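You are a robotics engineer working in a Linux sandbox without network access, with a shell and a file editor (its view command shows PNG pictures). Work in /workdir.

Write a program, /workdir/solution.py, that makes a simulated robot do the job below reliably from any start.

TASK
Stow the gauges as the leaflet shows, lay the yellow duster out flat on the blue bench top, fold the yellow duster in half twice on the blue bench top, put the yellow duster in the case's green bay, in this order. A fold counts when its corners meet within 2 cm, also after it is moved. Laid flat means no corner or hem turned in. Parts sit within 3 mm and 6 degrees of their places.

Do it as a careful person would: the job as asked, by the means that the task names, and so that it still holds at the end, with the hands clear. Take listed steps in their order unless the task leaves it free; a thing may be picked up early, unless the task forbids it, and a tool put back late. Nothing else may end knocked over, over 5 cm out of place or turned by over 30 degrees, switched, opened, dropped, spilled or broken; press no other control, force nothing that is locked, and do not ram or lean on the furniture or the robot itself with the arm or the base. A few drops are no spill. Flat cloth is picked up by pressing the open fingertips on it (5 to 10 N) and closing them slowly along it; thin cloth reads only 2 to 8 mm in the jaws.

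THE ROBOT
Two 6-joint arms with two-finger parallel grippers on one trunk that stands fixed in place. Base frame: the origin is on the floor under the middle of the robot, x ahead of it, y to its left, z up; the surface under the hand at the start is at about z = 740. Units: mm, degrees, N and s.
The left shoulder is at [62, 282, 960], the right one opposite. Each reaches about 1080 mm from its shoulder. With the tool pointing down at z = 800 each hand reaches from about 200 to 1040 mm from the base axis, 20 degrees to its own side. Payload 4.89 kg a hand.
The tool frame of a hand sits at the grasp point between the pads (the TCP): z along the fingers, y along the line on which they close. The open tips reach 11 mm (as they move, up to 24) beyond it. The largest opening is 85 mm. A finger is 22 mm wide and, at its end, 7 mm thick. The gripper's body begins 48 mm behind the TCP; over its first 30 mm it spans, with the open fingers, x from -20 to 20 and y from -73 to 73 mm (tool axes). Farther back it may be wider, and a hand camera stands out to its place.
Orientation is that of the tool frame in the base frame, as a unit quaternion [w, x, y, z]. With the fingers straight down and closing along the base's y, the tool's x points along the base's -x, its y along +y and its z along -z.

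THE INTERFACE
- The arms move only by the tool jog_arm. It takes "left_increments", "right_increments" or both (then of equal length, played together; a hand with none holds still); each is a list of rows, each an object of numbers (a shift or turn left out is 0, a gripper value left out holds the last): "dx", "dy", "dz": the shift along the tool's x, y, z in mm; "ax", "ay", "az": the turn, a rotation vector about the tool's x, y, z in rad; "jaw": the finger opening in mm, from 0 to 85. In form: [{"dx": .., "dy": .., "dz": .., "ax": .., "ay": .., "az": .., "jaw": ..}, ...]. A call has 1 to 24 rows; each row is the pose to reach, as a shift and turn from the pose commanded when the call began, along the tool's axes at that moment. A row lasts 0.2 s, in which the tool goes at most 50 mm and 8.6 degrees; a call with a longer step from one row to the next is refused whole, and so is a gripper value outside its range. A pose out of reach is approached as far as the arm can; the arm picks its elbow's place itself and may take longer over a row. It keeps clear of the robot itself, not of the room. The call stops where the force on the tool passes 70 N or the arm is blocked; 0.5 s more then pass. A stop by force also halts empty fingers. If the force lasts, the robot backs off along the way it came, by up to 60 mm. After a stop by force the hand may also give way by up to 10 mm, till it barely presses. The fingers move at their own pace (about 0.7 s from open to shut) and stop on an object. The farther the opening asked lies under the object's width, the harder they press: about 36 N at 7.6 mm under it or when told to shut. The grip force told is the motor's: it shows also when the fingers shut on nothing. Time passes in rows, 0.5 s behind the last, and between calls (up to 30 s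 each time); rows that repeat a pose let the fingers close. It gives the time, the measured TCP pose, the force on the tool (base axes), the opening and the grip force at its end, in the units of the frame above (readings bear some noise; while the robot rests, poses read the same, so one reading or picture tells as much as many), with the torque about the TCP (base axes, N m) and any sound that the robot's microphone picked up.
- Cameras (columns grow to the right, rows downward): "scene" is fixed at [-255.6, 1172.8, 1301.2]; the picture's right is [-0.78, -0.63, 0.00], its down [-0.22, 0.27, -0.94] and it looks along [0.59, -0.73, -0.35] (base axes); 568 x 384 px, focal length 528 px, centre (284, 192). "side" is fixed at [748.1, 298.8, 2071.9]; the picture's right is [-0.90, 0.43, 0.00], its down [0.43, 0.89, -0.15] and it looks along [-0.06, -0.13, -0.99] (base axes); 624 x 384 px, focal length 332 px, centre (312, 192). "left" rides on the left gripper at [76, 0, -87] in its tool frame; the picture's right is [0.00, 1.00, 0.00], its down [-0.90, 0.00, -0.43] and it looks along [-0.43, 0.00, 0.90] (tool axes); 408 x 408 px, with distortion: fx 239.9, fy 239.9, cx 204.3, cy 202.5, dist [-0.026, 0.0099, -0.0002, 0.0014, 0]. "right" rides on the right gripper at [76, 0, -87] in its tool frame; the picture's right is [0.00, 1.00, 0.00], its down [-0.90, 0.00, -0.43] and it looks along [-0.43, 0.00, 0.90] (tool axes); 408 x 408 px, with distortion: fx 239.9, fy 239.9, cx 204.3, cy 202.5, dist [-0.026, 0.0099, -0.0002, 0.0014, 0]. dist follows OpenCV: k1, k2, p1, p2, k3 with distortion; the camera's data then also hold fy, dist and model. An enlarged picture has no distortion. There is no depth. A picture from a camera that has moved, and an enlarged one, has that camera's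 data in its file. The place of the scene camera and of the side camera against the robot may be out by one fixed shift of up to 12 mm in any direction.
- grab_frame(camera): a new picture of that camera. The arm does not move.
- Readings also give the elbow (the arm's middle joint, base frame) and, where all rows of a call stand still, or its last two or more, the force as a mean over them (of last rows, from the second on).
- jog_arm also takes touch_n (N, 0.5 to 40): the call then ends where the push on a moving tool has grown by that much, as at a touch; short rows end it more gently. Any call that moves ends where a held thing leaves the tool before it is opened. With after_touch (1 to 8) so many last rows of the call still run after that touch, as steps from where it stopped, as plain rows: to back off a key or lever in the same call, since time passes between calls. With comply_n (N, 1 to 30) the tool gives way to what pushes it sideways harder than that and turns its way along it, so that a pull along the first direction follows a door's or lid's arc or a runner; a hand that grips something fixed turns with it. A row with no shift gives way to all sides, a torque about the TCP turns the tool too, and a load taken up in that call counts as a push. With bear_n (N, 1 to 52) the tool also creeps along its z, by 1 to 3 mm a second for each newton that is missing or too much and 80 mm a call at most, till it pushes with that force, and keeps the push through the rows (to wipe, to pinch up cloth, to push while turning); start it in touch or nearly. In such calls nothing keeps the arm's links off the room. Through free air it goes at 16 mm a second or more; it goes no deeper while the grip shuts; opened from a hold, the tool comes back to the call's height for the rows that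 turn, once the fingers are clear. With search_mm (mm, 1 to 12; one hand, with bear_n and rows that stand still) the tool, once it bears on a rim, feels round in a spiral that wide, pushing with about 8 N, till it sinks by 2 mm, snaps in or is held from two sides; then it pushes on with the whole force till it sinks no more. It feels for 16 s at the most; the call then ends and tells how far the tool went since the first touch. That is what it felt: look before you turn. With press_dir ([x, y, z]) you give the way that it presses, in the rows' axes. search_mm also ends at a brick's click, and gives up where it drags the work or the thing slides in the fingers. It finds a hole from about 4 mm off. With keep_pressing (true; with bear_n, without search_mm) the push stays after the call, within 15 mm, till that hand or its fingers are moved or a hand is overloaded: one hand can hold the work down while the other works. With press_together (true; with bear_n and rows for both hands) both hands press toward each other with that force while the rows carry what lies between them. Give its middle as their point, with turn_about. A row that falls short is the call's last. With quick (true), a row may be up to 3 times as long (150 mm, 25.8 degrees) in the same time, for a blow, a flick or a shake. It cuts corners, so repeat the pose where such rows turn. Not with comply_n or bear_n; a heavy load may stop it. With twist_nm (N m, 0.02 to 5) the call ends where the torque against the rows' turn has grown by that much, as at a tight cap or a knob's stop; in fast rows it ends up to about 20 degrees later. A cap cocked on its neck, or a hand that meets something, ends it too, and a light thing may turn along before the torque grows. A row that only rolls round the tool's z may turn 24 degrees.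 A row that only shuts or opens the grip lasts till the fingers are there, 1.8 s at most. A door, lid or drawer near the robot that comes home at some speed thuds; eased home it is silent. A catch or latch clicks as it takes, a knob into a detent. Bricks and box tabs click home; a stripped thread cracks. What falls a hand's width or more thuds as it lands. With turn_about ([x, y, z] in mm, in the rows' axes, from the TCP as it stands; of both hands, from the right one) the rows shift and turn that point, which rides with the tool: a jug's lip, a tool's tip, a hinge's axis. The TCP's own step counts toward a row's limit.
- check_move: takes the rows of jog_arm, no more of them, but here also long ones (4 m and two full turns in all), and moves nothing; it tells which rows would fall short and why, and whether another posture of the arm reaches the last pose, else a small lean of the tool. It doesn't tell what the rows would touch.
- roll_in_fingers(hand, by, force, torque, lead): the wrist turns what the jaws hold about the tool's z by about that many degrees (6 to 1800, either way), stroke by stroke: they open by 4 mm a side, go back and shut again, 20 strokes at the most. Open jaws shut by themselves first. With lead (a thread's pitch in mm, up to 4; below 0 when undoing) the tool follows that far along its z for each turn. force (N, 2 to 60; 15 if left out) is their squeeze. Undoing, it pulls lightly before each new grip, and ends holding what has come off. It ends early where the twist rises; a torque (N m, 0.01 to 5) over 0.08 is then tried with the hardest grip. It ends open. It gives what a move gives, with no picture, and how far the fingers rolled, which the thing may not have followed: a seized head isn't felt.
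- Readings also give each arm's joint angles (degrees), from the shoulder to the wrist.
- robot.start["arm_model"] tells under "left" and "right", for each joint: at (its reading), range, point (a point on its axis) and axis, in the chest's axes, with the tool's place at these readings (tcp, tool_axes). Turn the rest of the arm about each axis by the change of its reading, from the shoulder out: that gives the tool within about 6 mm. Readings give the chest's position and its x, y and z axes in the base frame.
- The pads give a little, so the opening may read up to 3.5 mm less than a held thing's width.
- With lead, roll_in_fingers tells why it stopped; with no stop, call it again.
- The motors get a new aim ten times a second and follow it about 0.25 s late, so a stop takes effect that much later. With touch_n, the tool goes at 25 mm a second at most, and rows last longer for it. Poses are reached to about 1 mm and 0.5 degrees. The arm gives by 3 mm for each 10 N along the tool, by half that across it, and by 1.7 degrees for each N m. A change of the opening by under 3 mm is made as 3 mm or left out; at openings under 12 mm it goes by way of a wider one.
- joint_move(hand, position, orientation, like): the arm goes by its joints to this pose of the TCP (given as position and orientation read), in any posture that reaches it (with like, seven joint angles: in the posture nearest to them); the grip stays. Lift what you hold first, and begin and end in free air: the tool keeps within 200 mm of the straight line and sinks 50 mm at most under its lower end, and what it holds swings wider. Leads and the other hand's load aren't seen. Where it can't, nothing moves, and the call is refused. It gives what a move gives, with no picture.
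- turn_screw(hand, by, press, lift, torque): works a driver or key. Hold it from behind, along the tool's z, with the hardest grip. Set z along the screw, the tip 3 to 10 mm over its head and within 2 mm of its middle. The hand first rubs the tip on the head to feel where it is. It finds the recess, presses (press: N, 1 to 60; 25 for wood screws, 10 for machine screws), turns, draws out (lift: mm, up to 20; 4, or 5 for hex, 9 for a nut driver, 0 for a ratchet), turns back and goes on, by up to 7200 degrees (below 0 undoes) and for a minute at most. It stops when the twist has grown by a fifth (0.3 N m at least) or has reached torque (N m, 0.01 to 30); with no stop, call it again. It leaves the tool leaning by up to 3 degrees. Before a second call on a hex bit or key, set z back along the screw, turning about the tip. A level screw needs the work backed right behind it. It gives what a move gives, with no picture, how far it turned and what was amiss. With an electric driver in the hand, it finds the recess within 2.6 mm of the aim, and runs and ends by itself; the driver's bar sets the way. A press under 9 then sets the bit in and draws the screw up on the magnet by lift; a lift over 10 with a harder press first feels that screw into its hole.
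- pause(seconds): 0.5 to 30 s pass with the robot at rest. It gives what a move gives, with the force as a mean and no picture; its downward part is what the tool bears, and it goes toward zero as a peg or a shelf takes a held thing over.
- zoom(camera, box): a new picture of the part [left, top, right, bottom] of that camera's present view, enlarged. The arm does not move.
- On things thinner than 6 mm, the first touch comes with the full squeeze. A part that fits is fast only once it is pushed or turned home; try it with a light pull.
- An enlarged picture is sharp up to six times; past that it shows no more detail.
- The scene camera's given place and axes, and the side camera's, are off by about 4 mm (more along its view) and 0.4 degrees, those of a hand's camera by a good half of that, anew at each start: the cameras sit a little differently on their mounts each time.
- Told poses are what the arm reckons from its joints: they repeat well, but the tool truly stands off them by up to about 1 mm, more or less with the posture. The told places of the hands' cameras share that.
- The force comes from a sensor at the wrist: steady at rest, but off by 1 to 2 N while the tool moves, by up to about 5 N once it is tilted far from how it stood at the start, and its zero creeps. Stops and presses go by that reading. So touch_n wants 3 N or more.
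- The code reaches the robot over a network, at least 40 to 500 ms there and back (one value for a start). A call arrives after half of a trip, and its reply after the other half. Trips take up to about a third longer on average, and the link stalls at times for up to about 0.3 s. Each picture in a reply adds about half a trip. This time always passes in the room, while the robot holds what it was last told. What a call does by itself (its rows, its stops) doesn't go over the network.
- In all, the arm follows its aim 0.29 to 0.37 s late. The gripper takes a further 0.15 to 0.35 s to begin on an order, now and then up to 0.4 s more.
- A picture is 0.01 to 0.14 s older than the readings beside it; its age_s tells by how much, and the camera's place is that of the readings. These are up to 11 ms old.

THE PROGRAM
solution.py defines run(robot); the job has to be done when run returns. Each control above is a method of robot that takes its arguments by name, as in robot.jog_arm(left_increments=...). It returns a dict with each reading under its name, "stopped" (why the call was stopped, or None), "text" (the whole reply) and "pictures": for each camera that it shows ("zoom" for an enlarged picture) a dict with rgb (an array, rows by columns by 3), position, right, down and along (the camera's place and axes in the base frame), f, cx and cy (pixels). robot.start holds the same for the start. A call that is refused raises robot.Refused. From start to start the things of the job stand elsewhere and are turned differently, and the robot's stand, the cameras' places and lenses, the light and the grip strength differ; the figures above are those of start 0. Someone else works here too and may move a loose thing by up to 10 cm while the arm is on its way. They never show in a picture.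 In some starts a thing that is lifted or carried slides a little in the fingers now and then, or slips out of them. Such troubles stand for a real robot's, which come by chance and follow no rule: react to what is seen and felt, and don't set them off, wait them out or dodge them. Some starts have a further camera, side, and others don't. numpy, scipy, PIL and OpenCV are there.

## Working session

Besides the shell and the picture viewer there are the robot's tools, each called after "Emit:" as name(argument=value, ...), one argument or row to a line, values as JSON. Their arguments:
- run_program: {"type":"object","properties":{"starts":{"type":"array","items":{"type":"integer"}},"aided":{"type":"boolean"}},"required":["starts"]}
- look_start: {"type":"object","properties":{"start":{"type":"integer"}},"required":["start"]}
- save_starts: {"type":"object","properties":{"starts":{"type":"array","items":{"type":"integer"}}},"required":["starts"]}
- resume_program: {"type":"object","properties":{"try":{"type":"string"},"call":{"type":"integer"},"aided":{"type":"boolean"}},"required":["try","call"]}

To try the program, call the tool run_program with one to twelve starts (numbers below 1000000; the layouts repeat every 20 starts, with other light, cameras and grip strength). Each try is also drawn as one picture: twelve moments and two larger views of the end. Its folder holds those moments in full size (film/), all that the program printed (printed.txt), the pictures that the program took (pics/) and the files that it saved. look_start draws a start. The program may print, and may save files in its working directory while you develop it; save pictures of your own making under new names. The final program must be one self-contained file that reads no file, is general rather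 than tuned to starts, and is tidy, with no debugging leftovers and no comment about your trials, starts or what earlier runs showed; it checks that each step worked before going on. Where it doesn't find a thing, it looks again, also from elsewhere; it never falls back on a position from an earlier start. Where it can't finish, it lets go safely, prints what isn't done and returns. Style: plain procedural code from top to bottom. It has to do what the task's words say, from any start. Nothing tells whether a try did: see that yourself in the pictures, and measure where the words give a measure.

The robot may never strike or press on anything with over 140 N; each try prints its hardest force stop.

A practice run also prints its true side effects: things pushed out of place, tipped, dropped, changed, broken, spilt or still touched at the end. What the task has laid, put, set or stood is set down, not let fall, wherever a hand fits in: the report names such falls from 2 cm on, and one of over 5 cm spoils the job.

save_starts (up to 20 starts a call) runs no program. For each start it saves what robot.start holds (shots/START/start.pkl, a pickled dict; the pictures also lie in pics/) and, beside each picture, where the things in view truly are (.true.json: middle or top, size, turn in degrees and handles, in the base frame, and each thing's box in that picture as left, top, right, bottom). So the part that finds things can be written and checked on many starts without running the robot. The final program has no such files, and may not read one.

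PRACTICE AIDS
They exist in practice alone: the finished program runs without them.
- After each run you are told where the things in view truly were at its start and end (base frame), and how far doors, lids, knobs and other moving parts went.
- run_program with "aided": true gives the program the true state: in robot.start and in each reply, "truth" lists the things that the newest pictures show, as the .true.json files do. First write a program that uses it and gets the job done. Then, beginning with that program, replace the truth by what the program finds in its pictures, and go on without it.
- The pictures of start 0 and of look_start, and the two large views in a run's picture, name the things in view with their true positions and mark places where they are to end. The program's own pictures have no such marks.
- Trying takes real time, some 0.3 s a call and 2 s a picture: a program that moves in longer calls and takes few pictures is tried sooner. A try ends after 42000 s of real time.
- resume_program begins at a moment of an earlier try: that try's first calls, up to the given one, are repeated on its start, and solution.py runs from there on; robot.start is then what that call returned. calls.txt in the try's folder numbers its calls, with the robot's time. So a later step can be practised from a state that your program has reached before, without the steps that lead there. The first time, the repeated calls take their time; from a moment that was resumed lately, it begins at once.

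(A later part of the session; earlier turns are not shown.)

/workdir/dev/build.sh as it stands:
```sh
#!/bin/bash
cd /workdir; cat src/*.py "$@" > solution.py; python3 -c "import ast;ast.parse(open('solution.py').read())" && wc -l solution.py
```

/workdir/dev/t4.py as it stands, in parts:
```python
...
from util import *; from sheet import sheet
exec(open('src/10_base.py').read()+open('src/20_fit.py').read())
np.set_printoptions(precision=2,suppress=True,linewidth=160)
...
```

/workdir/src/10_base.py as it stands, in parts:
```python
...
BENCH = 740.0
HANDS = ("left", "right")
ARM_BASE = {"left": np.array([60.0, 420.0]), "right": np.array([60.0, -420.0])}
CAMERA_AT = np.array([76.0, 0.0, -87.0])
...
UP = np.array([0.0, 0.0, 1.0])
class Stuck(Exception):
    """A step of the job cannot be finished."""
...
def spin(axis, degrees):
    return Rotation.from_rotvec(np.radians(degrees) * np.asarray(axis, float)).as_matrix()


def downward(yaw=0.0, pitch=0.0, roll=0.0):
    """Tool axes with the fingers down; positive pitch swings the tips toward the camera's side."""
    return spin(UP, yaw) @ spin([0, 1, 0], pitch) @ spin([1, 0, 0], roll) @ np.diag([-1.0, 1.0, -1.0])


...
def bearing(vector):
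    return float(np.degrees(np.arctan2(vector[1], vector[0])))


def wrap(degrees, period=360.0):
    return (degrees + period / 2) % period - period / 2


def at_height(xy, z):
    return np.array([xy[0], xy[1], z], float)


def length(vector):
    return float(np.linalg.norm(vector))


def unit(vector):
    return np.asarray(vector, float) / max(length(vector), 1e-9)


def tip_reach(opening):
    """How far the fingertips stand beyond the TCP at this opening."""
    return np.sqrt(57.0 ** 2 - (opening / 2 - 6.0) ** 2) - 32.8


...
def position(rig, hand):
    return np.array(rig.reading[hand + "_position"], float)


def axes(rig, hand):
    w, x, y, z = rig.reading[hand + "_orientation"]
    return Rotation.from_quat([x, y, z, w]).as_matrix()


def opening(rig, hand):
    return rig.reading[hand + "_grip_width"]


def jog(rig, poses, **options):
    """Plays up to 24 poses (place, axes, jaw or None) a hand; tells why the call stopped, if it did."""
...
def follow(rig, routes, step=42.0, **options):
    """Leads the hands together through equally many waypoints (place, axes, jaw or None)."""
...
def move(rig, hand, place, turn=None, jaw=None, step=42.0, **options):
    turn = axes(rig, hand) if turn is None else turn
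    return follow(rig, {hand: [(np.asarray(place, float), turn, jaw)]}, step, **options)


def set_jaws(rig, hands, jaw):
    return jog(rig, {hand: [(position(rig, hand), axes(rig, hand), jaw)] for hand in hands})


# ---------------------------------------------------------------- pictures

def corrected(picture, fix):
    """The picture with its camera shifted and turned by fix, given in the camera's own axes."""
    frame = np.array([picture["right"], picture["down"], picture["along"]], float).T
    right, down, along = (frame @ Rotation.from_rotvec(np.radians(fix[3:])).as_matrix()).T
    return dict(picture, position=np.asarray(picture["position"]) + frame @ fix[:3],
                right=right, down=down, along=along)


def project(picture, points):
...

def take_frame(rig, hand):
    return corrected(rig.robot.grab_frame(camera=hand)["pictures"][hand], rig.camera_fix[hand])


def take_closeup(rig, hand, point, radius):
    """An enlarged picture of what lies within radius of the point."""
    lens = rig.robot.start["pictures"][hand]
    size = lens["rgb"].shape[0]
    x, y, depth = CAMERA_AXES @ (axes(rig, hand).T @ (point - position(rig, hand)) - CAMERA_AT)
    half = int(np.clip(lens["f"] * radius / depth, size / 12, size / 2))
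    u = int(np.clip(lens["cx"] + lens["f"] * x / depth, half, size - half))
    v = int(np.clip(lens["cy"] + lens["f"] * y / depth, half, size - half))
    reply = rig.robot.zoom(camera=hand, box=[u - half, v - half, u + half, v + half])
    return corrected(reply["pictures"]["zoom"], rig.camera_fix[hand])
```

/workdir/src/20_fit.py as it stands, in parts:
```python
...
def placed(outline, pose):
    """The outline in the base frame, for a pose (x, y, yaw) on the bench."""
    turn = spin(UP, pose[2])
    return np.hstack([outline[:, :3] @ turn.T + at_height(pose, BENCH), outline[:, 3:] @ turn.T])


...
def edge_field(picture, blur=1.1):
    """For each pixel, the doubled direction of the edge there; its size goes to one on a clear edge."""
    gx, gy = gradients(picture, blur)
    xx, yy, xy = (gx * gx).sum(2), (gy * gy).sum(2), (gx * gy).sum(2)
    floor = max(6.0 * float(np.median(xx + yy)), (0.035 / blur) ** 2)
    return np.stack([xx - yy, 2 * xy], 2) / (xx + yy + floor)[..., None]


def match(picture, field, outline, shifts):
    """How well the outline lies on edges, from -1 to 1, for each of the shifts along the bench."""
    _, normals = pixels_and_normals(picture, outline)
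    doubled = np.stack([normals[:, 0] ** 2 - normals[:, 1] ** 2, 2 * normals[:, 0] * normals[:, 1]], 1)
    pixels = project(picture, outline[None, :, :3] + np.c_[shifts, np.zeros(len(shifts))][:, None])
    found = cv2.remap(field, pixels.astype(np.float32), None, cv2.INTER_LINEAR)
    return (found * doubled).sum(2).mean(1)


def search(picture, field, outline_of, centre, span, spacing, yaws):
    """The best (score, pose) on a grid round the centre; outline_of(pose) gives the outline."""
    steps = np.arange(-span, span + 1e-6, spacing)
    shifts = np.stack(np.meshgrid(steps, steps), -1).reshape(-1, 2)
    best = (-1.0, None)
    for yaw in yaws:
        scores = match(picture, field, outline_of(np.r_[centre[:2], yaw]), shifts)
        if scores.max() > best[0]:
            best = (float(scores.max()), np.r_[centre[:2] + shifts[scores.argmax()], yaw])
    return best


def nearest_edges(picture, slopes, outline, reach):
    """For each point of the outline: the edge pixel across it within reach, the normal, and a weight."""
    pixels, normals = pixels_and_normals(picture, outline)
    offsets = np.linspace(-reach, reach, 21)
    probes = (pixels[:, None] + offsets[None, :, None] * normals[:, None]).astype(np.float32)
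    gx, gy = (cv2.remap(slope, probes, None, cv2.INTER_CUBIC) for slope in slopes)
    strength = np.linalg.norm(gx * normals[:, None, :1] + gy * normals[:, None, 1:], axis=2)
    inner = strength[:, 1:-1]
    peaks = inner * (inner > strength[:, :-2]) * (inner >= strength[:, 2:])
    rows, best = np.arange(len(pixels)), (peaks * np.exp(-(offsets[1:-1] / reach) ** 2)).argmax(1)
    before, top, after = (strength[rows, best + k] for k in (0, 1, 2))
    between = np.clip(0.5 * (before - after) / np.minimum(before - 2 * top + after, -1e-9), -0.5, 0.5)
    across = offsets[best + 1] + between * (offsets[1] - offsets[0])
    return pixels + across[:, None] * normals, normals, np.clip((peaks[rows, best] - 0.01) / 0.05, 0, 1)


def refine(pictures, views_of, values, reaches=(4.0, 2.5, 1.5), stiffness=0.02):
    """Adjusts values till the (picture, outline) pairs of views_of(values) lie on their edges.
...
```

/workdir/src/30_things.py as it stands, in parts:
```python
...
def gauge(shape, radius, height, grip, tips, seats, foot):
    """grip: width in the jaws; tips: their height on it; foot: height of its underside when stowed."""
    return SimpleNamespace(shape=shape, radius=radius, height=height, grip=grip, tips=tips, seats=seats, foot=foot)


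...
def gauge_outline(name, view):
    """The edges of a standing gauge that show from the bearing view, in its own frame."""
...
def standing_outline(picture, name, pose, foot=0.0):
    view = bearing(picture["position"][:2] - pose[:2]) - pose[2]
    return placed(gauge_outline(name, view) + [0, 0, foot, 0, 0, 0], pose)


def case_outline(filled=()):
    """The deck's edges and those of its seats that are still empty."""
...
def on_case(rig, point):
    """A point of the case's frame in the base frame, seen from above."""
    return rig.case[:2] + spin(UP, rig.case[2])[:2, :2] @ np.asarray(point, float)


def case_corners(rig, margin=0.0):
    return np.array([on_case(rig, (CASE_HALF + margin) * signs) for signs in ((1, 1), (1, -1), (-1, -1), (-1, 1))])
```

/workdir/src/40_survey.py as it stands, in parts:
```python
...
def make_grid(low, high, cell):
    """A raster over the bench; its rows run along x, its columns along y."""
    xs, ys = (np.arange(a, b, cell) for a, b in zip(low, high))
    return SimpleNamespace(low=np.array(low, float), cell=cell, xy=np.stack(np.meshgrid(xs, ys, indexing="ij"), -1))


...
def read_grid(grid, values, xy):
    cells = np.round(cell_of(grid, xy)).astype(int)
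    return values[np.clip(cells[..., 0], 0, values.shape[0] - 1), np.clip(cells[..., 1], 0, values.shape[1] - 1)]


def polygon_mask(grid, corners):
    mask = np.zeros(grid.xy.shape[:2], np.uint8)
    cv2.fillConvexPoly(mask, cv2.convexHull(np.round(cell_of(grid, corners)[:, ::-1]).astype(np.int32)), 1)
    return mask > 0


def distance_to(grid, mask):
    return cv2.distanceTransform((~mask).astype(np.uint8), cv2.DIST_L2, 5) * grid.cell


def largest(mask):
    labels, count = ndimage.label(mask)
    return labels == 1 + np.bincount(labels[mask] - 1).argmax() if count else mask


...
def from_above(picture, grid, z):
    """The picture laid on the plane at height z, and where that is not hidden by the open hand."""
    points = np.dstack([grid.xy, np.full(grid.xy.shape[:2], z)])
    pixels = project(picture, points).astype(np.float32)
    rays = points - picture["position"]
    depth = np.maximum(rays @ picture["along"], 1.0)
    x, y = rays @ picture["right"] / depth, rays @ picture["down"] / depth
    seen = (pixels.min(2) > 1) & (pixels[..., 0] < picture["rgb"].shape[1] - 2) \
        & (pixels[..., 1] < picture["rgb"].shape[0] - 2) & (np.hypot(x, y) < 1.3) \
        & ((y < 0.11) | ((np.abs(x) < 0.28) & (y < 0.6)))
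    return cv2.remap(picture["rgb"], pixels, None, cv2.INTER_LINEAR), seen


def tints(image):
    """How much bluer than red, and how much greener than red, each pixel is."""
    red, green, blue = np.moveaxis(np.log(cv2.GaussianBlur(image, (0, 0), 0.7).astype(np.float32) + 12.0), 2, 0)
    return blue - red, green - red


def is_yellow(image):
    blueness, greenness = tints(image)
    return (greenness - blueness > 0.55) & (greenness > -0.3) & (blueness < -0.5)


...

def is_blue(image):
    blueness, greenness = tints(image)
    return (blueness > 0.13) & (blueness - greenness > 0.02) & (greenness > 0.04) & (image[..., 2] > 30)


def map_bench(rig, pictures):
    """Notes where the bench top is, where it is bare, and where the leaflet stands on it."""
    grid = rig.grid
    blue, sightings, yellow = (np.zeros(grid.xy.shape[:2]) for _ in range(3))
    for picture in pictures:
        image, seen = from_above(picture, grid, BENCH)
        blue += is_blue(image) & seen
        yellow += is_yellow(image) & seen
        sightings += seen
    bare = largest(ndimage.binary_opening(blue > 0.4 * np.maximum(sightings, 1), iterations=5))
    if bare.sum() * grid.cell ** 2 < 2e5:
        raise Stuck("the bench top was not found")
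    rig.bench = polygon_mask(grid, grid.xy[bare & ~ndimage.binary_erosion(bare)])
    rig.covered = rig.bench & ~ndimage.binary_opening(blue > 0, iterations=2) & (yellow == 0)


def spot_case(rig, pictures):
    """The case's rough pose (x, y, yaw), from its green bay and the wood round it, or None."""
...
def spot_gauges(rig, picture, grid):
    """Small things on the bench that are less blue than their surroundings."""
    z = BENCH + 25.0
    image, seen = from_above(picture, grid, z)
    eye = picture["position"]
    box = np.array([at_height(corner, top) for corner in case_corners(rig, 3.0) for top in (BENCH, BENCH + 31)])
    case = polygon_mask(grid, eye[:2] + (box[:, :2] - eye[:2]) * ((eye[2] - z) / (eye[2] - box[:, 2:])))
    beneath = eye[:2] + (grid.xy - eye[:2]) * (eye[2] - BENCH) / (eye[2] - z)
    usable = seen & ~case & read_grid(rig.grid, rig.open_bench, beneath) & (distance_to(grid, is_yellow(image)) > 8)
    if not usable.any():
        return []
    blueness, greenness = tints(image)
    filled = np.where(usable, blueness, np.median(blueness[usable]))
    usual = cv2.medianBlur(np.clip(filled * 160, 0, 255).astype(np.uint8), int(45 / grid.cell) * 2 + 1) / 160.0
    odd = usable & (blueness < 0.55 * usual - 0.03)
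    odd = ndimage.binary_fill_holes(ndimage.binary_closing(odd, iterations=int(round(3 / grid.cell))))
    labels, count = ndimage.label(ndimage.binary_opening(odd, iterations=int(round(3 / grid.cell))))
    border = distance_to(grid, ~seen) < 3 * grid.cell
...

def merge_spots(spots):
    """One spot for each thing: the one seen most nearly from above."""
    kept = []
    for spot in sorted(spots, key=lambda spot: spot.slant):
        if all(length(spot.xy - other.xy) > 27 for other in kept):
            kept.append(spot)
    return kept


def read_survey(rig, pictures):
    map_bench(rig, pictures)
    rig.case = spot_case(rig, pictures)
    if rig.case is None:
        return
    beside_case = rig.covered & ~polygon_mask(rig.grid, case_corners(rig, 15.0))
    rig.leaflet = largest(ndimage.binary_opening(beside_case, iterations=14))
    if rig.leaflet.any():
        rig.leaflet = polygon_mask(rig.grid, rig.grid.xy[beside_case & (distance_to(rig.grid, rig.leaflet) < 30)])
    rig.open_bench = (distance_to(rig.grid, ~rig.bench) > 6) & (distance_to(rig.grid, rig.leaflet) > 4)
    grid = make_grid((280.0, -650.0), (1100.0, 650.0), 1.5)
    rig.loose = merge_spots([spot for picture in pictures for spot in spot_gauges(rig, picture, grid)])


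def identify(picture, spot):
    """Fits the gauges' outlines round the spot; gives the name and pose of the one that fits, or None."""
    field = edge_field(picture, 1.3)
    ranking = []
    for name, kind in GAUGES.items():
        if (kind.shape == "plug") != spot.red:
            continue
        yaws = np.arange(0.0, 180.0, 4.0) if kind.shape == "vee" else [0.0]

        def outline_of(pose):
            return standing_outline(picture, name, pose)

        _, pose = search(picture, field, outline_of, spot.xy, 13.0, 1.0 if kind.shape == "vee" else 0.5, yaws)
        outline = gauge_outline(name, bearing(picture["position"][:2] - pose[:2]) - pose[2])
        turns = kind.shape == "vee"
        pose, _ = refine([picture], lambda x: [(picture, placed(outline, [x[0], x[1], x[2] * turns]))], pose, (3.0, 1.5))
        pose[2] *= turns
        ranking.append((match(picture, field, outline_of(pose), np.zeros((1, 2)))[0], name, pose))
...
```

View /workdir/v/a.png

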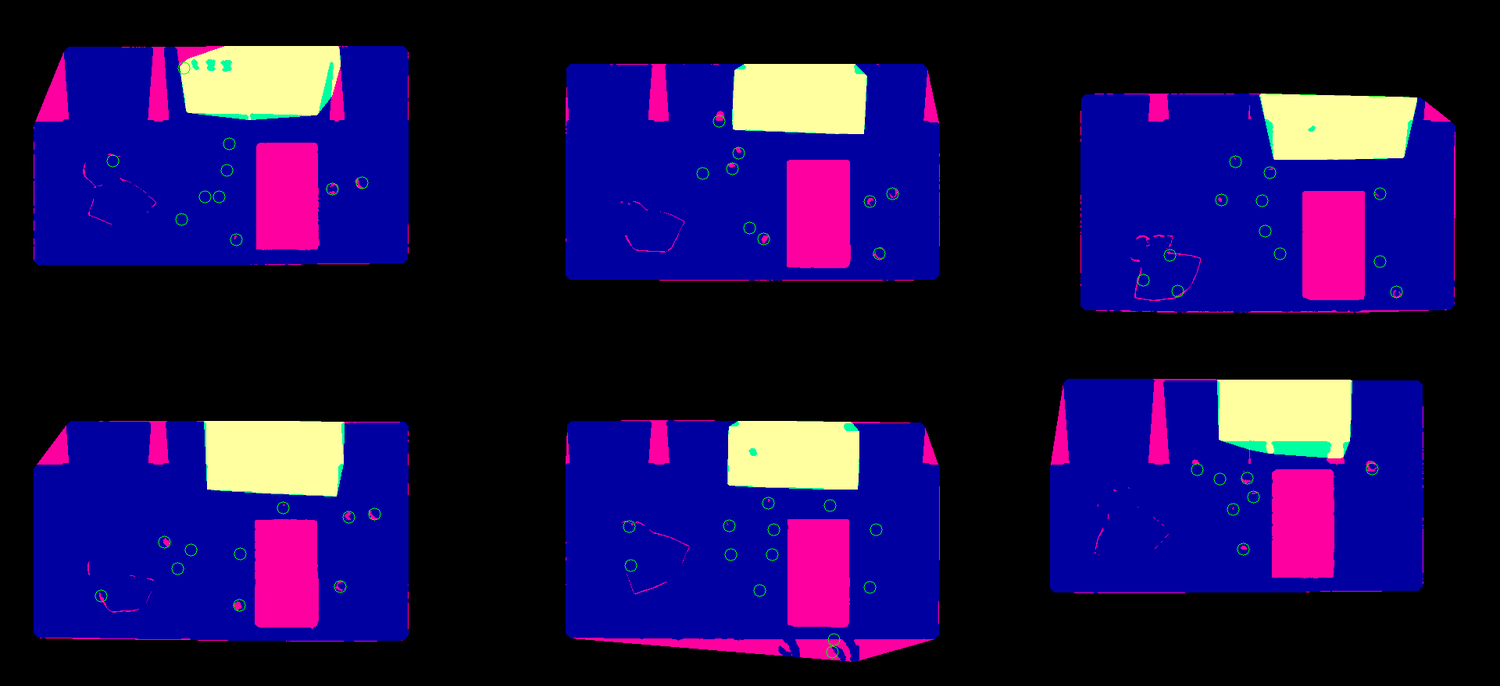

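```bash
cd /workdir; python3 - <<'E'
s=open('src/20_fit.py').read()
s=s.replace('''for each of the shifts along the bench."""''','''for each of the shifts."""''')
s=s.replace("outline[None, :, :3] + np.c_[shifts, np.zeros(len(shifts))][:, None])","outline[None, :, :3] + shifts[:, None])")
s=s.replace("def match(picture, field, outline, shifts):","def match(picture, field, outline, shifts=np.zeros((1, 3))):")
s=s.replace("shifts = np.stack(np.meshgrid(steps, steps), -1).reshape(-1, 2)","shifts = np.stack(np.meshgrid(steps, steps, 0.0), -1).reshape(-1, 3)")
s=s.replace("centre[:2] + shifts[scores.argmax()], yaw]","centre[:2] + shifts[scores.argmax(), :2], yaw]")
s=s.replace("np.minimum(before - 2 * top + after, -1e-9)","np.minimum(before - 2 * top + after, -1e-6)")
open('src/20_fit.py','w').write(s)
s=open('src/40_survey.py').read()
a=s.index('def is_blue'); b=s.index('def map_bench')
s=s[:a]+'''def is_blue(image, seen):
    blueness, greenness = tints(image)
    bluish = seen & (blueness > 0.1) & (blueness - greenness > 0.02) & (greenness > 0.03)
    if not bluish.any():
        return bluish
    return bluish & (blueness > 0.33 * np.median(blueness[bluish])) \\
        & (image[..., 2] > 0.3 * np.median(image[..., 2][bluish]))


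'''+s[b:]
s=s.replace("blue += is_blue(image) & seen","blue += is_blue(image, seen)")
s=s.replace("np.maximum(sightings, 1), iterations=5))","np.maximum(sightings, 1), iterations=10))")
s=s.replace("rig.covered = rig.bench & ~ndimage.binary_opening(blue > 0, iterations=2) & (yellow == 0)","rig.covered = rig.bench & ~ndimage.binary_opening(blue > 0, iterations=2) & (yellow == 0) & (sightings > 0)")
s=s.replace("""    usable = seen & ~case & read_grid(rig.grid, rig.open_bench, beneath) & (distance_to(grid, is_yellow(image)) > 8)
""","""    duster = distance_to(grid, distance_to(grid, ndimage.binary_opening(is_yellow(image), iterations=3)) > 30) > 24
    usable = seen & ~case & ~duster & read_grid(rig.grid, rig.open_bench, beneath)
""")
a=s.index('def merge_spots')
s=s[:a]+'''def merge_spots(spots):
    """One spot for each thing: the one seen most nearly from above."""
    kept = []
    for spot in sorted(spots, key=lambda spot: spot.slant):
        twins = [other for other in kept if length(spot.xy - other.xy) < 27]
        if twins:
            twins[0].red |= spot.red
        else:
            kept.append(spot)
    return kept


def read_survey(rig, pictures):
    """Finds the bench, the case, the leaflet and the loose things in the pictures; tells whether it did."""
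    if not map_bench(rig, pictures):
        return False
    rig.case = spot_case(rig, pictures)
    if rig.case is None:
        return False
    beside_case = rig.covered & ~polygon_mask(rig.grid, case_corners(rig, 15.0))
    rig.leaflet = largest(ndimage.binary_opening(beside_case, iterations=16))
    if rig.leaflet.any():
        rig.leaflet = polygon_mask(rig.grid, rig.grid.xy[beside_case & (distance_to(rig.grid, rig.leaflet) < 12)])
    rig.open_bench = (distance_to(rig.grid, ~rig.bench) > 6) & (distance_to(rig.grid, rig.leaflet) > 4)
    grid = make_grid((280.0, -680.0), (1100.0, 680.0), 1.5)
    rig.loose = merge_spots([spot for picture in pictures for spot in spot_gauges(rig, picture, grid)])
    return True


def survey(rig, shift=0.0):
    """Looks the bench over with both hands' cameras; shift moves the points of view."""
    lift(rig, HANDS, 1040.0)
    pictures = []
    for x, pitch, sides in ((470, 10, (450, -130)), (745, -3, (450, -130)), (745, -3, (130, -430)), (470, 10, (130, -430))):
        turn = downward(0.0, pitch)
        follow(rig, {hand: [(np.array([x - abs(shift) / 2, y + shift, 1160.0]) - turn @ CAMERA_AT, turn, 85.0)]
                     for hand, y in zip(HANDS, sides)})
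        pictures += [take_frame(rig, hand) for hand in HANDS]
    return read_survey(rig, pictures)


def identify(picture, spot):
    """Fits the gauges' outlines round the spot; gives the name and pose of the one that fits, or None."""
    field = edge_field(picture, 1.3)
    best = (0.0, None, None)
    for name, kind in GAUGES.items():
        if (kind.shape == "plug") != spot.red:
            continue
        turns = kind.shape == "vee"
        _, pose = search(picture, field, lambda pose: standing_outline(picture, name, pose), spot.xy, 14.0,
                         1.0 if turns else 0.5, np.arange(0.0, 180.0, 4.0) if turns else [0.0])
        outline = gauge_outline(name, bearing(picture["position"][:2] - pose[:2]) - pose[2])
        pose, _ = refine([picture], lambda x: [(picture, placed(outline, x * [1, 1, turns]))], pose, (3.0, 1.5))
        score = match(picture, field, placed(outline, pose))[0]
        if score > best[0]:
            best = (score, name, pose)
    note("identify", spot.xy, best)
    return best[1:] if best[0] > 0.62 else None


'''
s=s.replace('''        raise Stuck("the bench top was not found")
''','''        return False
''').replace('''& (sightings > 0)
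''','''& (sightings > 0)
    return True
''')
open('src/40_survey.py','w').write(s)
s=open('src/10_base.py').read()
s=s.replace('''# ---------------------------------------------------------------- pictures
''','''def settle(rig, hand, place, turn):
    """Brings the hand to the pose as closely as it will go."""
    for _ in range(4):
        twist = np.degrees(Rotation.from_matrix(axes(rig, hand).T @ turn).magnitude())
        if length(position(rig, hand) - place) < 0.3 and twist < 0.3:
            break
        jog(rig, {hand: [(place, turn, None)] * 2})


def lift(rig, hands, z):
    """Takes those of the hands that are lower straight up to z."""
    routes = {hand: [(at_height(position(rig, hand), z), axes(rig, hand), None)]
              for hand in hands if position(rig, hand)[2] < z - 8}
    if routes:
        follow(rig, routes)


def other(hand):
    return HANDS[hand == "left"]


def park(rig, hand):
    """Takes a hand up and back to its own side."""
    place = np.array([470.0, 1.1 * ARM_BASE[hand][1], 1040.0])
    if length(position(rig, hand) - place) > 15:
        above = at_height(position(rig, hand), max(position(rig, hand)[2], 960.0))
        follow(rig, {hand: [(above, axes(rig, hand), None), (place, downward(), None)]})


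def stretch(hand, place, turn):
    """How far the arm has to reach for the pose, as a share of its length."""
    wrist = place - 242.0 * turn[:, 2]
    radial = np.sqrt(max(length(wrist[:2] - ARM_BASE[hand]) ** 2 - 133.0 ** 2, 0.0))
    return float(np.hypot(radial - 100.0, wrist[2] - 960.0) / 817.0)


# ---------------------------------------------------------------- pictures
''')
s=s.replace("""def take_frame(rig, hand):
    return corrected(rig.robot.grab_frame(camera=hand)["pictures"][hand], rig.camera_fix[hand])
""","""def take_frame(rig, hand):
    return corrected(rig.robot.grab_frame(camera=hand)["pictures"][hand], rig.camera_fix[hand])
""")
s=s.replace('''def take_closeup(rig, hand, point, radius):''','''def take_closeup(rig, hand, point, radius):''')
open('src/10_base.py','w').write(s)
E
cat > src/50_gauges.py <<'E'
# ---------------------------------------------------------------- stowing the gauges

CARRY = BENCH + 68.0


def unhidden(rig, picture, outline, below_tcp):
    """The part of an outline that shows in the picture in front of the hand and what it holds."""
    frame, origin = axes(rig, "right"), position(rig, "right")
    eye, points = frame.T @ (picture["position"] - origin), (outline[:, :3] - origin) @ frame
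    crossing = eye + (points - eye) * (below_tcp - eye[2]) / (points[:, 2:] - eye[2])
    pixels = project(picture, outline[:, :3])
    return outline[(crossing[:, 0] > 26) & (pixels.min(1) > 6) & (pixels.max(1) < picture["rgb"].shape[0] - 7)]


def fit_case(rig, picture, span, below_tcp=0.0):
    """The case's pose in the picture, looked for within span of where it was, or None."""
    model = case_outline(rig.filled)
    shown = unhidden(rig, picture, np.hstack([placed(model, rig.case), model]), below_tcp)[:, 6:]
    if len(shown) < 60:
        return None
    field = edge_field(picture, 1.3)
    _, pose = search(picture, field, lambda pose: placed(shown, pose), rig.case, span, 1.0,
                     rig.case[2] + np.arange(-0.4, 0.41, 0.1) * span)
    pose, share = refine([picture], lambda pose: [(picture, placed(shown, pose))], pose)
    note("case", pose, share, len(shown))
    return pose if share > 0.55 else None


def calibrate(rig):
    """Finds how the right camera truly sits on its hand, from three views of the empty deck."""
    park(rig, "left")
    rig.camera_fix["right"] = np.zeros(6)
    pictures, points = [], []
    model = case_outline(rig.filled)
    for yaw, offset, height in ((-70.0, (95.0, 30.0), 190.0), (0.0, (125.0, 0.0), 150.0), (70.0, (95.0, -30.0), 190.0)):
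        move(rig, "right", at_height(on_case(rig, offset), BENCH + height), downward(yaw), 85.0)
        picture = take_closeup(rig, "right", at_height(on_case(rig, (95.0, 0.0)), BENCH + DECK), 125.0)
        pose = fit_case(rig, picture, 12.0)
        if pose is None:
            return False
        shown = unhidden(rig, picture, np.hstack([placed(model, pose), model]), 0.0)
        pictures.append(picture)
        points.append((shown[:, 6:], project(picture, shown[:, :3])))

    def views_of(values):
        return [(corrected(picture, values[3:]), placed(shown, values[:3]))
                for picture, (shown, _) in zip(pictures, points)]

    def misses(values):
        return np.concatenate([(project(picture, outline[:, :3]) - pixels).ravel() for (picture, outline), (_, pixels)
                               in zip(views_of(values), points)] + [values[3:] * [2, 2, 2, 20, 20, 20]])

    values = least_squares(misses, np.r_[pose, np.zeros(6)]).x
    values, share = refine(pictures, views_of, values, (2.5, 1.5), np.array([0, 0, 0, 0.2, 0.2, 0.2, 6, 6, 6]))
    note("calibration", values, share)
    if share < 0.6:
        return False
    rig.case, rig.camera_fix["right"] = values[:3], values[3:]
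    return True


def find_everything(rig):
    for shift in (0.0, 45.0, -45.0):
        if survey(rig, shift) and (rig.camera_fix["right"].any() or calibrate(rig)):
            return
    raise Stuck("the case was not found")


def room_round(rig, points, apart_from):
    """The least horizontal gap between the points and whatever stands as high as they are."""
    xy, height = points[:, :2], points[:, 2] - BENCH
    local = np.abs((xy - rig.case[:2]) @ spin(UP, rig.case[2])[:2, :2]) - CASE_HALF
    gaps = [np.where(height < 34, np.hypot(*np.maximum(local, 0).T) + np.minimum(local.max(1), 0), 99.0)]
    gaps.append(read_grid(rig.grid, rig.leaflet_gap, xy) + 0.3 * height - 4.0)
    for spot in rig.loose:
        if spot is not apart_from:
            radius, top = (GAUGES[spot.name].radius, GAUGES[spot.name].height) if spot.name else \
                (17.0 if spot.red else 24.0, 46.0)
            gaps.append(np.where(height < top + 4, np.hypot(*(xy - spot.xy).T) - radius, 99.0))
    return float(np.min(gaps))


def hand_hull(jaw):
    """Points on the outside of the hand at this opening, in the tool's frame."""
    sections = ((0, 11, 0), (0, 11, 7), (25, 11, 11), (36, 14, 22), (50, 18, 36), (75, 20, 45))
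    points = [(x * wide, side * (jaw / 2 + out), tip_reach(jaw) - back)
              for back, wide, out in sections for x in (-1, 0, 1) for side in (-1, 1)]
    return np.array(points + [(x, y, -95.0) for x in (-45, 100) for y in (-45, 45)] + [(-45, 0, -200.0)], float)


def plan_grip(rig, spot, xy, yaw):
    """The roomiest way to take a standing gauge at this pose; the right hand, upright, where it can."""
    kind = GAUGES[spot.name]
    if kind.shape == "vee":
        ways = [(wrap(yaw + turn, 180.0), width) for turn, width in ((0.0, 28.0), (90.0, 36.0))]
    else:
        ways = [(turn, kind.grip) for turn in np.arange(-90.0, 91.0, 15.0)]
    best = None
    for hand in HANDS:
        for pitch in (0.0, -12.0, -24.0):
            for turn_by, width in ways:
                turn = downward(turn_by, pitch)
                tips = BENCH + kind.tips + 11.0 * np.sin(np.radians(-pitch))
                place = at_height(xy, tips) - turn[:, 2] * tip_reach(width)
                if stretch(hand, place + 60.0 * UP, turn) > 0.965:
                    continue
                room = room_round(rig, place + hand_hull(width + 10.0) @ turn.T, spot)
                direct = hand == "right" and pitch == 0.0
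                merit = 3 * min(room, 4.0) + min(room, 12.0) + 9 * direct + pitch / 8 - abs(turn_by) / 45 - 3 * (width > kind.grip)
                if best is None or merit > best.merit:
                    best = SimpleNamespace(hand=hand, place=place, turn=turn, width=width, direct=direct, merit=merit,
                                           room=room, pitch=pitch, yaw=turn_by)
    return best


def hover_over(rig, xy):
    """Brings the camera of the hand that suits best over this point; gives that hand."""
    hand = "right" if stretch("right", at_height(xy, BENCH + 90), downward()) < 0.965 \
        else min(HANDS, key=lambda hand: length(xy - ARM_BASE[hand]))
    place = at_height(xy, BENCH + 140.0)
    while stretch(hand, place, downward()) > 0.965:
        place[:2] -= 10.0 * unit(place[:2] - ARM_BASE[hand])
    park(rig, other(hand))
    travel(rig, hand, place, downward(), 85.0)
    return hand


def travel(rig, hand, place, turn, jaw=None):
    """Goes to the pose by way of the higher of its height and the present one."""
    here = position(rig, hand)
    route = [(place, turn, jaw)]
    if here[2] < place[2] - 10:
        route.insert(0, (at_height(here, place[2]), axes(rig, hand), None))
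    elif here[2] > place[2] + 10 and length((place - here)[:2]) > 30:
        route.insert(0, (at_height(place, min(here[2], place[2] + 60)), turn, jaw))
    if follow(rig, {hand: route}):
        raise Stuck("the arm met something on its way")


def inspect(rig, spot):
    """Looks closely at a loose thing and at what stands round it; tells whether it is a standing gauge."""
    hand = hover_over(rig, spot.xy)
    for radius in (75.0, 150.0):
        picture = take_closeup(rig, hand, at_height(spot.xy, BENCH + 20), radius)
        seen = spot_gauges(rig, picture, make_grid(spot.xy - radius, spot.xy + radius, 1.0))
        rest = [known for known in rig.loose if known is not spot]
        fresh = [new for new in seen if all(length(new.xy - known.xy) > 20 for known in rest)]
        fresh.sort(key=lambda new: length(new.xy - spot.xy))
        rig.loose += fresh[1:]
        if not fresh:
            continue
        moved = length(fresh[0].xy - spot.xy) > 25
        spot.xy, spot.red = fresh[0].xy, fresh[0].red
        if moved or radius > 75.0:
            hand = hover_over(rig, spot.xy)
            picture = take_closeup(rig, hand, at_height(spot.xy, BENCH + 20), 75.0)
        found = identify(picture, spot)
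        if found:
            spot.name, spot.xy, spot.yaw = found[0], found[1][:2], found[1][2]
        return bool(found)
    rig.loose = [known for known in rig.loose if known is not spot]
    return False


def see_held(rig, held):
    """Measures how the gauge sits in the fingers; gives how far it has shifted there, or None if it is not seen."""
    kind, hand = GAUGES[held.name], held.hand
    origin, frame = position(rig, hand), axes(rig, hand)
    middle = np.array([0.0, 0.0, kind.height - 8.0])
    picture = take_closeup(rig, hand, origin + frame @ (held.foot + held.turn @ middle), 42.0)
    model = gauge_outline(held.name, bearing(held.turn.T @ (CAMERA_AT - held.foot)))
    model = np.hstack([model[:, :3] @ held.turn.T + held.foot, model[:, 3:] @ held.turn.T])
    model = model[(np.abs(model[:, 1]) < held.width / 2 - 1.2) | (model[:, 0] > 16)]
    pivot = np.array([0.0, 0.0, 12.0])

    def shifted(values):
        tilt = spin([0, 1, 0], values[3])
        return np.hstack([((model[:, :3] - pivot) @ tilt.T + pivot + values[:3]) @ frame.T + origin,
                          model[:, 3:] @ tilt.T @ frame.T])

    field = edge_field(picture, 2.0)
    shifts = np.stack(np.meshgrid(np.arange(-8.0, 8.1, 0.4), np.arange(-3.0, 3.1, 0.5), 0.0), -1).reshape(-1, 3)
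    start = np.r_[shifts[match(picture, field, shifted(np.zeros(4)), shifts @ frame.T).argmax()], 0.0]
    free, free_share = refine([picture], lambda values: [(picture, shifted(values))], start, (6.0, 4.0, 2.5))
    values, share = refine([picture], lambda values: [(picture, shifted(values))], start, (6.0, 4.0, 2.5),
                           np.array([0.02, 0.02, 50.0, 50.0]))
    note("held", held.name, "w", opening(rig, hand), values, share, match(picture, field, shifted(values)), "free", free, free_share)
    tilt = spin([0, 1, 0], values[3])
    held.foot, held.turn = tilt @ (held.foot - pivot) + pivot + values[:3], tilt @ held.turn
    return length(values[:3])


def take_gauge(rig, spot):
    """Grips the standing gauge and lifts it; gives what is held, or None."""
    grip = plan_grip(rig, spot, spot.xy, spot.yaw)
    if grip is None or grip.room < -2.0:
        raise Stuck("the " + spot.name + " cannot be reached")
    note("grip", spot.name, grip.hand, grip.yaw, grip.pitch, grip.width, grip.room)
    hand = grip.hand
    park(rig, other(hand))
    above = at_height(grip.place, BENCH + 54.0 + tip_reach(grip.width))
    travel(rig, hand, above, grip.turn, grip.width + 10.0)
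    settle(rig, hand, above, grip.turn)
    if not move(rig, hand, grip.place, grip.turn, step=5.0, touch_n=4.0):
        set_jaws(rig, [hand], grip.width - 9.0)
        if abs(opening(rig, hand) - grip.width + 1.0) < 3.0:
            origin, frame = position(rig, hand), axes(rig, hand)
            along = spin(UP, spot.yaw)[:, 0] @ frame
            yaw = grip.yaw + (0.0 if abs(along[0]) > abs(along[1]) else 90.0)
            held = SimpleNamespace(name=spot.name, hand=hand, width=grip.width, direct=grip.direct, pitch=grip.pitch,
                                   foot=frame.T @ (at_height(spot.xy, BENCH) - origin) * [1, 0, 1],
                                   turn=frame.T @ spin(UP, yaw))
            if see_held(rig, held) is not None:
                rig.loose.remove(spot)
                move(rig, hand, origin + (CARRY - BENCH) * UP, grip.turn, step=25.0)
                return held
    note("grip failed", opening(rig, hand), rig.reading["stopped"])
    set_jaws(rig, [hand], grip.width + 10.0)
    move(rig, hand, above, grip.turn)
    return None


def pose_for(held, foot, yaw):
    """The tool's pose that stands the held gauge upright with its foot at this point."""
    turn = spin(UP, yaw) @ held.turn.T
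    return foot - turn @ held.foot, turn


def upright_yaw(held, wanted, period):
    """The gauge's yaw, a whole number of periods from wanted, that keeps the hand's own nearest to zero."""
    natural = bearing((downward(0.0, held.pitch) @ held.turn)[:, 0])
    return natural + wrap(wanted - natural, period)


def let_go(rig, held):
    set_jaws(rig, [held.hand], held.width + 7.0)
    move(rig, held.hand, at_height(position(rig, held.hand), BENCH + 100.0), step=25.0)


def free_place(rig, near, hands):
    """A bare place on the bench, near the given one, that the hands reach with ease."""
    grid = rig.grid
    taken = ~rig.bench | rig.leaflet | rig.duster_area | polygon_mask(grid, case_corners(rig))
    gap = distance_to(grid, taken)
    for spot in rig.loose:
        gap = np.minimum(gap, np.linalg.norm(grid.xy - spot.xy, axis=2) - 24.0)
    beyond = np.max([np.linalg.norm(grid.xy - ARM_BASE[hand], axis=2) for hand in hands], axis=0) - 840.0
    merit = np.minimum(gap, 60.0) - np.maximum(beyond, 0.0) - 0.03 * np.linalg.norm(grid.xy - near, axis=2)
    return grid.xy.reshape(-1, 2)[merit.argmax()]


def set_down(rig, held):
    """Stands the held gauge on a free place that the right hand reaches."""
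    hand = held.hand
    xy = free_place(rig, position(rig, hand)[:2], {hand, "right"})
    yaw = upright_yaw(held, 0.0, 1e-3)
    place, turn = pose_for(held, at_height(xy, BENCH), yaw)
    follow(rig, {hand: [(place + (CARRY - BENCH) * UP, turn, None), (place + 14.0 * UP, turn, None)]}, 35.0)
    move(rig, hand, place - 10.0 * UP, turn, step=2.5, touch_n=4.0)
    let_go(rig, held)
    rig.loose.append(SimpleNamespace(xy=xy, red=GAUGES[held.name].shape == "plug", name=held.name, yaw=yaw, misses=0))


def insert(rig, held):
    """Carries the held gauge to its seat and puts it in; tells whether it is home."""
    kind = GAUGES[held.name]
    seat = next(seat for seat in kind.seats if seat not in rig.filled)
    period = 180.0 if kind.shape == "vee" else 90.0 if False else 1e-3
    yaw = upright_yaw(held, rig.case[2] + 90.0, period)
    lookout = (max(seat[0], 125.0), seat[1]) if held.width != 28.0 else seat
    place, turn = pose_for(held, at_height(on_case(rig, lookout), CARRY), yaw)
    move(rig, "right", place, turn, step=35.0)
    see_held(rig, held)
    picture = take_closeup(rig, "right", position(rig, "right") * [1, 1, 0] + (BENCH + DECK) * UP + 60.0 * turn[:, 0], 95.0)
    pose = fit_case(rig, picture, 4.0, held.foot[2])
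    if pose is None:
        return False
    rig.case = pose
    yaw = upright_yaw(held, rig.case[2] + 90.0, period)
    home, turn = pose_for(held, at_height(on_case(rig, seat), BENCH + kind.foot), yaw)
    entry = home + (16.0 if kind.shape == "ring" else 15.0) * UP
    follow(rig, {"right": [(at_height(home, position(rig, "right")[2]), turn, None), (entry, turn, None)]}, 20.0)
    settle(rig, "right", entry, turn)
    note("entry", position(rig, "right") - entry)
    move(rig, "right", home - 3.0 * UP, turn, step=2.0, touch_n=5.0)
    note("touch", position(rig, "right") - home, rig.reading["right_ft_force"], rig.reading["stopped"])
    if position(rig, "right")[2] > home[2] + 2.5:
        jog(rig, {"right": [(position(rig, "right"), axes(rig, "right"), None)] * 2}, bear_n=12.0, search_mm=2.5)
        note("search", position(rig, "right") - home, rig.reading["right_ft_force"], rig.reading["text"].split("chest axes")[1][50:])
    if position(rig, "right")[2] > home[2] + 2.5:
        move(rig, "right", at_height(position(rig, "right"), home[2] + CARRY - BENCH - kind.foot), step=20.0)
        return False
    let_go(rig, held)
    rig.filled.append(seat)
    return True


def stow_gauges(rig):
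    find_everything(rig)
    for shapes in LEAFLET_STEPS:
        for _ in range(20):
            wanted = [name for name, kind in GAUGES.items()
                      if kind.shape in shapes and any(seat not in rig.filled for seat in kind.seats)]
            if not wanted:
                break
            likely = [spot for spot in rig.loose if spot.misses < 2
                      and (spot.name in wanted if spot.name else spot.red == ("plug" in shapes))]
            if not likely:
                find_everything(rig)
                continue
            spot = min(likely, key=lambda spot: (spot.misses, spot.name is None, -spot.xy[1]))
            if not inspect(rig, spot):
                spot.misses += 1
            elif spot.name in wanted:
                held = take_gauge(rig, spot)
                if held and not (held.direct and insert(rig, held)):
                    set_down(rig, held)
        else:
            raise Stuck("not stowed: " + ", ".join(wanted))


E
python3 - <<'E'
s=open('/workdir/src/40_survey.py').read()
s=s.replace('''    rig.open_bench = (distance_to(rig.grid, ~rig.bench) > 6) & (distance_to(rig.grid, rig.leaflet) > 4)
''','''    rig.leaflet_gap = distance_to(rig.grid, rig.leaflet) - distance_to(rig.grid, ~rig.leaflet)
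    rig.open_bench = (distance_to(rig.grid, ~rig.bench) > 6) & (rig.leaflet_gap > 4)
''').replace('''    rig.covered =''','''    rig.duster_area = ndimage.binary_opening(yellow > 0.4 * np.maximum(sightings, 1), iterations=3)
    rig.covered =''')
open('/workdir/src/40_survey.py','w').write(s)
E
cat > dev/dbg.py <<'E'
np.set_printoptions(precision=2,suppress=True,linewidth=200)
_rig=[None]
def _f(a):
    if isinstance(a,(float,np.floating)): return round(float(a),2)
    if isinstance(a,tuple): return ' '.join(str(_f(b)) for b in a)
    if isinstance(a,str) and a.startswith('stopped in'): return a[:75]
    return a
_n=[0]
class _Count:
    def __init__(s,r): s.r=r
    def __getattr__(s,k):
        v=getattr(s.r,k)
        if k in('start','Refused'): return v
        def f(**kw):
            _n[0]+=1
            return v(**kw)
        return f
def note(*a):
    print('[%d %.0fs]'%(_n[0],_rig[0].reading['time_s']),*[_f(x) for x in a])
def make_rig(robot):
    rig=SimpleNamespace(robot=_Count(robot),reading=robot.start,camera_fix={h:np.zeros(6) for h in HANDS},filled=[],loose=[],grid=make_grid((200.,-800.),(1300.,800.),2.5))
    _rig[0]=rig
    return rig
E
cat > dev/r_g.py <<'E'
def run(robot):
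    rig=make_rig(robot)
    try: stow_gauges(rig)
    except Stuck as e: print('STUCK',e)
    park(rig,'right'); park(rig,'left')
E
dev/build.sh dev/dbg.py dev/r_g.py
```

```text
951 solution.py
```

Emit:
run_program(
  starts=[4,36],
)

```text
start 4: the program crashed; ended at 45 s after 30 calls; force stops 0; side effects: gc plug0 is still touched; picture: runs/006_start4/film.png
truly, at the start (base frame, mm): small setting ring middle [580.0, -391.0, 748.0], turned 80.0 degrees; small master plug middle [671.0, 78.0, 762.0], turned -5.0 degrees; middle setting ring middle [750.0, -312.0, 748.0], turned -102.0 degrees; middle master plug middle [713.0, 3.0, 762.0], turned 23.0 degrees; large setting ring middle [733.0, -388.0, 748.0], turned -25.0 degrees; large master plug middle [804.0, 79.0, 762.0], turned -121.0 degrees; small vee block middle [648.0, 4.0, 755.0], turned 168.0 degrees; small vee block middle [584.0, 21.0, 755.0], turned -154.0 degrees; cylinder square middle [830.0, -87.0, 763.0], turned -147.0 degrees; yellow duster middle [634.0, 384.0, 757.0], its own corners [[671.0, 438.0, 743.0], [717.0, 382.0, 761.0], [628.0, 259.0, 741.0], [541.0, 448.0, 741.0]], 38% lying open; blue bench top top [800.0, 40.0, 740.0], turned -90.0 degrees; case's green bay top [554.0, -160.0, 750.0], turned -88.0 degrees; wooden case middle [625.0, -157.0, 757.0], turned -88.0 degrees; leaflet middle [1008.0, 19.0, 873.0], turned -96.0 degrees
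truly, at the end (base frame, mm): small setting ring middle [580.0, -391.0, 748.0], turned 80.0 degrees; small master plug middle [671.0, 79.0, 762.0], turned -5.0 degrees; middle setting ring middle [750.0, -312.0, 748.0], turned -102.0 degrees; middle master plug middle [713.0, 3.0, 762.0], turned 23.0 degrees; large setting ring middle [733.0, -388.0, 748.0], turned -25.0 degrees; large master plug middle [804.0, 79.0, 762.0], turned -121.0 degrees; small vee block middle [648.0, 4.0, 755.0], turned 168.0 degrees; small vee block middle [584.0, 21.0, 755.0], turned -154.0 degrees; cylinder square middle [830.0, -87.0, 763.0], turned -147.0 degrees; yellow duster middle [634.0, 384.0, 757.0], its own corners [[671.0, 438.0, 743.0], [717.0, 382.0, 761.0], [628.0, 259.0, 741.0], [541.0, 448.0, 741.0]], 38% lying open; blue bench top top [800.0, 40.0, 740.0], turned -90.0 degrees; case's green bay top [554.0, -160.0, 750.0], turned -88.0 degrees; wooden case middle [625.0, -157.0, 757.0], turned -88.0 degrees; leaflet middle [1008.0, 19.0, 873.0], turned -96.0 degrees
solution.py:418: RuntimeWarning: overflow encountered in multiply
  return cv2.distanceTransform((~mask).astype(np.uint8), cv2.DIST_L2, 5) * grid.cell
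[16 24s] case [ 622.4  -155.88    2.48] 0.91 334
[18 28s] case [ 623.   -157.77    2.33] 0.85 523
[20 31s] case [ 625.13 -157.71    2.27] 0.93 386
[20 31s] calibration [ 624.25 -155.55    1.97    2.08    0.89   -0.55   -0.11   -0.14    0.34] 0.93
[22 35s] identify [669.99  79.51] 0.88 small plug [671.24  79.33   0.  ]
[22 35s] grip small plug right 0.0 0.0 15.0 45.37
[30 45s] held small plug w 15.0 [ 0.52  1.5  -0.   -0.  ] 0.76 [0.67] free [-0.42  1.41  1.03 -1.56] 0.95
Traceback (most recent call last):
  File "solution.py", line 949, in run
    try: stow_gauges(rig)
         ~~~~~~~~~~~^^^^^
  File "solution.py", line 917, in stow_gauges
    held = take_gauge(rig, spot)
  File "solution.py", line 816, in take_gauge
    rig.loose.remove(spot)
    ~~~~~~~~~~~~~~~~^^^^^^
ValueError: The truth value of an array with more than one element is ambiguous. Use a.any() or a.all()

start 36: the program crashed; ended at 51 s after 27 calls; force stops 0; side effects: gc plug0 is still touched; picture: runs/006_start36/film.png
truly, at the start (base frame, mm): small setting ring middle [928.0, -263.0, 748.0], turned 113.0 degrees; small master plug middle [897.0, 168.0, 762.0], turned -120.0 degrees; middle setting ring middle [898.0, -391.0, 748.0], turned 115.0 degrees; middle master plug middle [945.0, -72.0, 762.0], turned 143.0 degrees; large setting ring middle [868.0, 10.0, 748.0], turned 60.0 degrees; large master plug middle [643.0, 22.0, 762.0], turned 16.0 degrees; small vee block middle [863.0, 95.0, 755.0], turned 115.0 degrees; small vee block middle [804.0, -13.0, 755.0], turned -78.0 degrees; cylinder square middle [768.0, 58.0, 763.0], turned -20.0 degrees; yellow duster middle [735.0, 399.0, 754.0], its own corners [[778.0, 445.0, 741.0], [819.0, 335.0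, 773.0], [696.0, 254.0, 741.0], [628.0, 495.0, 741.0]], 47% lying open; blue bench top top [850.0, 40.0, 740.0], turned -90.0 degrees; case's green bay top [643.0, -170.0, 750.0], turned -90.0 degrees; wooden case middle [715.0, -170.0, 757.0], turned -90.0 degrees
truly, at the end (base frame, mm): small setting ring middle [928.0, -263.0, 748.0], turned 113.0 degrees; small master plug middle [897.0, 168.0, 762.0], turned -119.0 degrees; middle setting ring middle [898.0, -391.0, 748.0], turned 115.0 degrees; middle master plug middle [945.0, -72.0, 762.0], turned 143.0 degrees; large setting ring middle [868.0, 10.0, 748.0], turned 60.0 degrees; large master plug middle [643.0, 22.0, 762.0], turned 16.0 degrees; small vee block middle [863.0, 95.0, 755.0], turned 115.0 degrees; small vee block middle [804.0, -13.0, 755.0], turned -78.0 degrees; cylinder square middle [768.0, 58.0, 763.0], turned -20.0 degrees; yellow duster middle [735.0, 399.0, 754.0], its own corners [[778.0, 445.0, 741.0], [819.0, 335.0, 773.0], [696.0, 254.0, 741.0], [628.0, 495.0, 741.0]], 47% lying open; blue bench top top [850.0, 40.0, 740.0], turned -90.0 degrees; case's green bay top [643.0, -170.0, 750.0], turned -90.0 degrees; leaflet middle [1079.0, -114.0, 873.0], turned -91.0 degrees; wooden case middle [715.0, -170.0, 757.0], turned -90.0 degrees
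solution.py:418: RuntimeWarning: overflow encountered in multiply
  return cv2.distanceTransform((~mask).astype(np.uint8), cv2.DIST_L2, 5) * grid.cell
[15 24s] case [ 715.11 -173.14    0.57] 0.71 322
[17 28s] case [ 715.88 -168.07    0.03] 0.68 536
[19 33s] case [ 713.77 -166.65   -0.15] 0.76 384
[19 33s] calibration [ 713.78 -169.95    0.1    -0.12   -1.12   -3.67    0.11   -0.14    0.06] 0.93
[22 42s] identify [894.76 168.95] 0.88 small plug [895.84 168.73   0.  ]
[22 42s] grip small plug left 0.0 0.0 15.0 33.82
[27 50s] held small plug w 14.9 [-1.4   0.23 -0.    0.  ] 0.6 [0.77] free [ 0.81  0.5  -2.98 -1.73] 0.95
Traceback (most recent call last):
  File "solution.py", line 949, in run
    try: stow_gauges(rig)
         ~~~~~~~~~~~^^^^^
  File "solution.py", line 917, in stow_gauges
    held = take_gauge(rig, spot)
  File "solution.py", line 816, in take_gauge
    rig.loose.remove(spot)
    ~~~~~~~~~~~~~~~~^^^^^^
ValueError: The truth value of an array with more than one element is ambiguous. Use a.any() or a.all()
```

```bash
cd /workdir; cut -c1-190 runs/006_start4/printed.txt | head -80
```

```text
solution.py:418: RuntimeWarning: overflow encountered in multiply
  return cv2.distanceTransform((~mask).astype(np.uint8), cv2.DIST_L2, 5) * grid.cell
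[16 24s] case [ 622.4  -155.88    2.48] 0.91 334
[18 28s] case [ 623.   -157.77    2.33] 0.85 523
[20 31s] case [ 625.13 -157.71    2.27] 0.93 386
[20 31s] calibration [ 624.25 -155.55    1.97    2.08    0.89   -0.55   -0.11   -0.14    0.34] 0.93
[22 35s] identify [669.99  79.51] 0.88 small plug [671.24  79.33   0.  ]
[22 35s] grip small plug right 0.0 0.0 15.0 45.37
[30 45s] held small plug w 15.0 [ 0.52  1.5  -0.   -0.  ] 0.76 [0.67] free [-0.42  1.41  1.03 -1.56] 0.95
Traceback (most recent call last):
  File "solution.py", line 949, in run
    try: stow_gauges(rig)
         ~~~~~~~~~~~^^^^^
  File "solution.py", line 917, in stow_gauges
    held = take_gauge(rig, spot)
  File "solution.py", line 816, in take_gauge
    rig.loose.remove(spot)
    ~~~~~~~~~~~~~~~~^^^^^^
ValueError: The truth value of an array with more than one element is ambiguous. Use a.any() or a.all()
```

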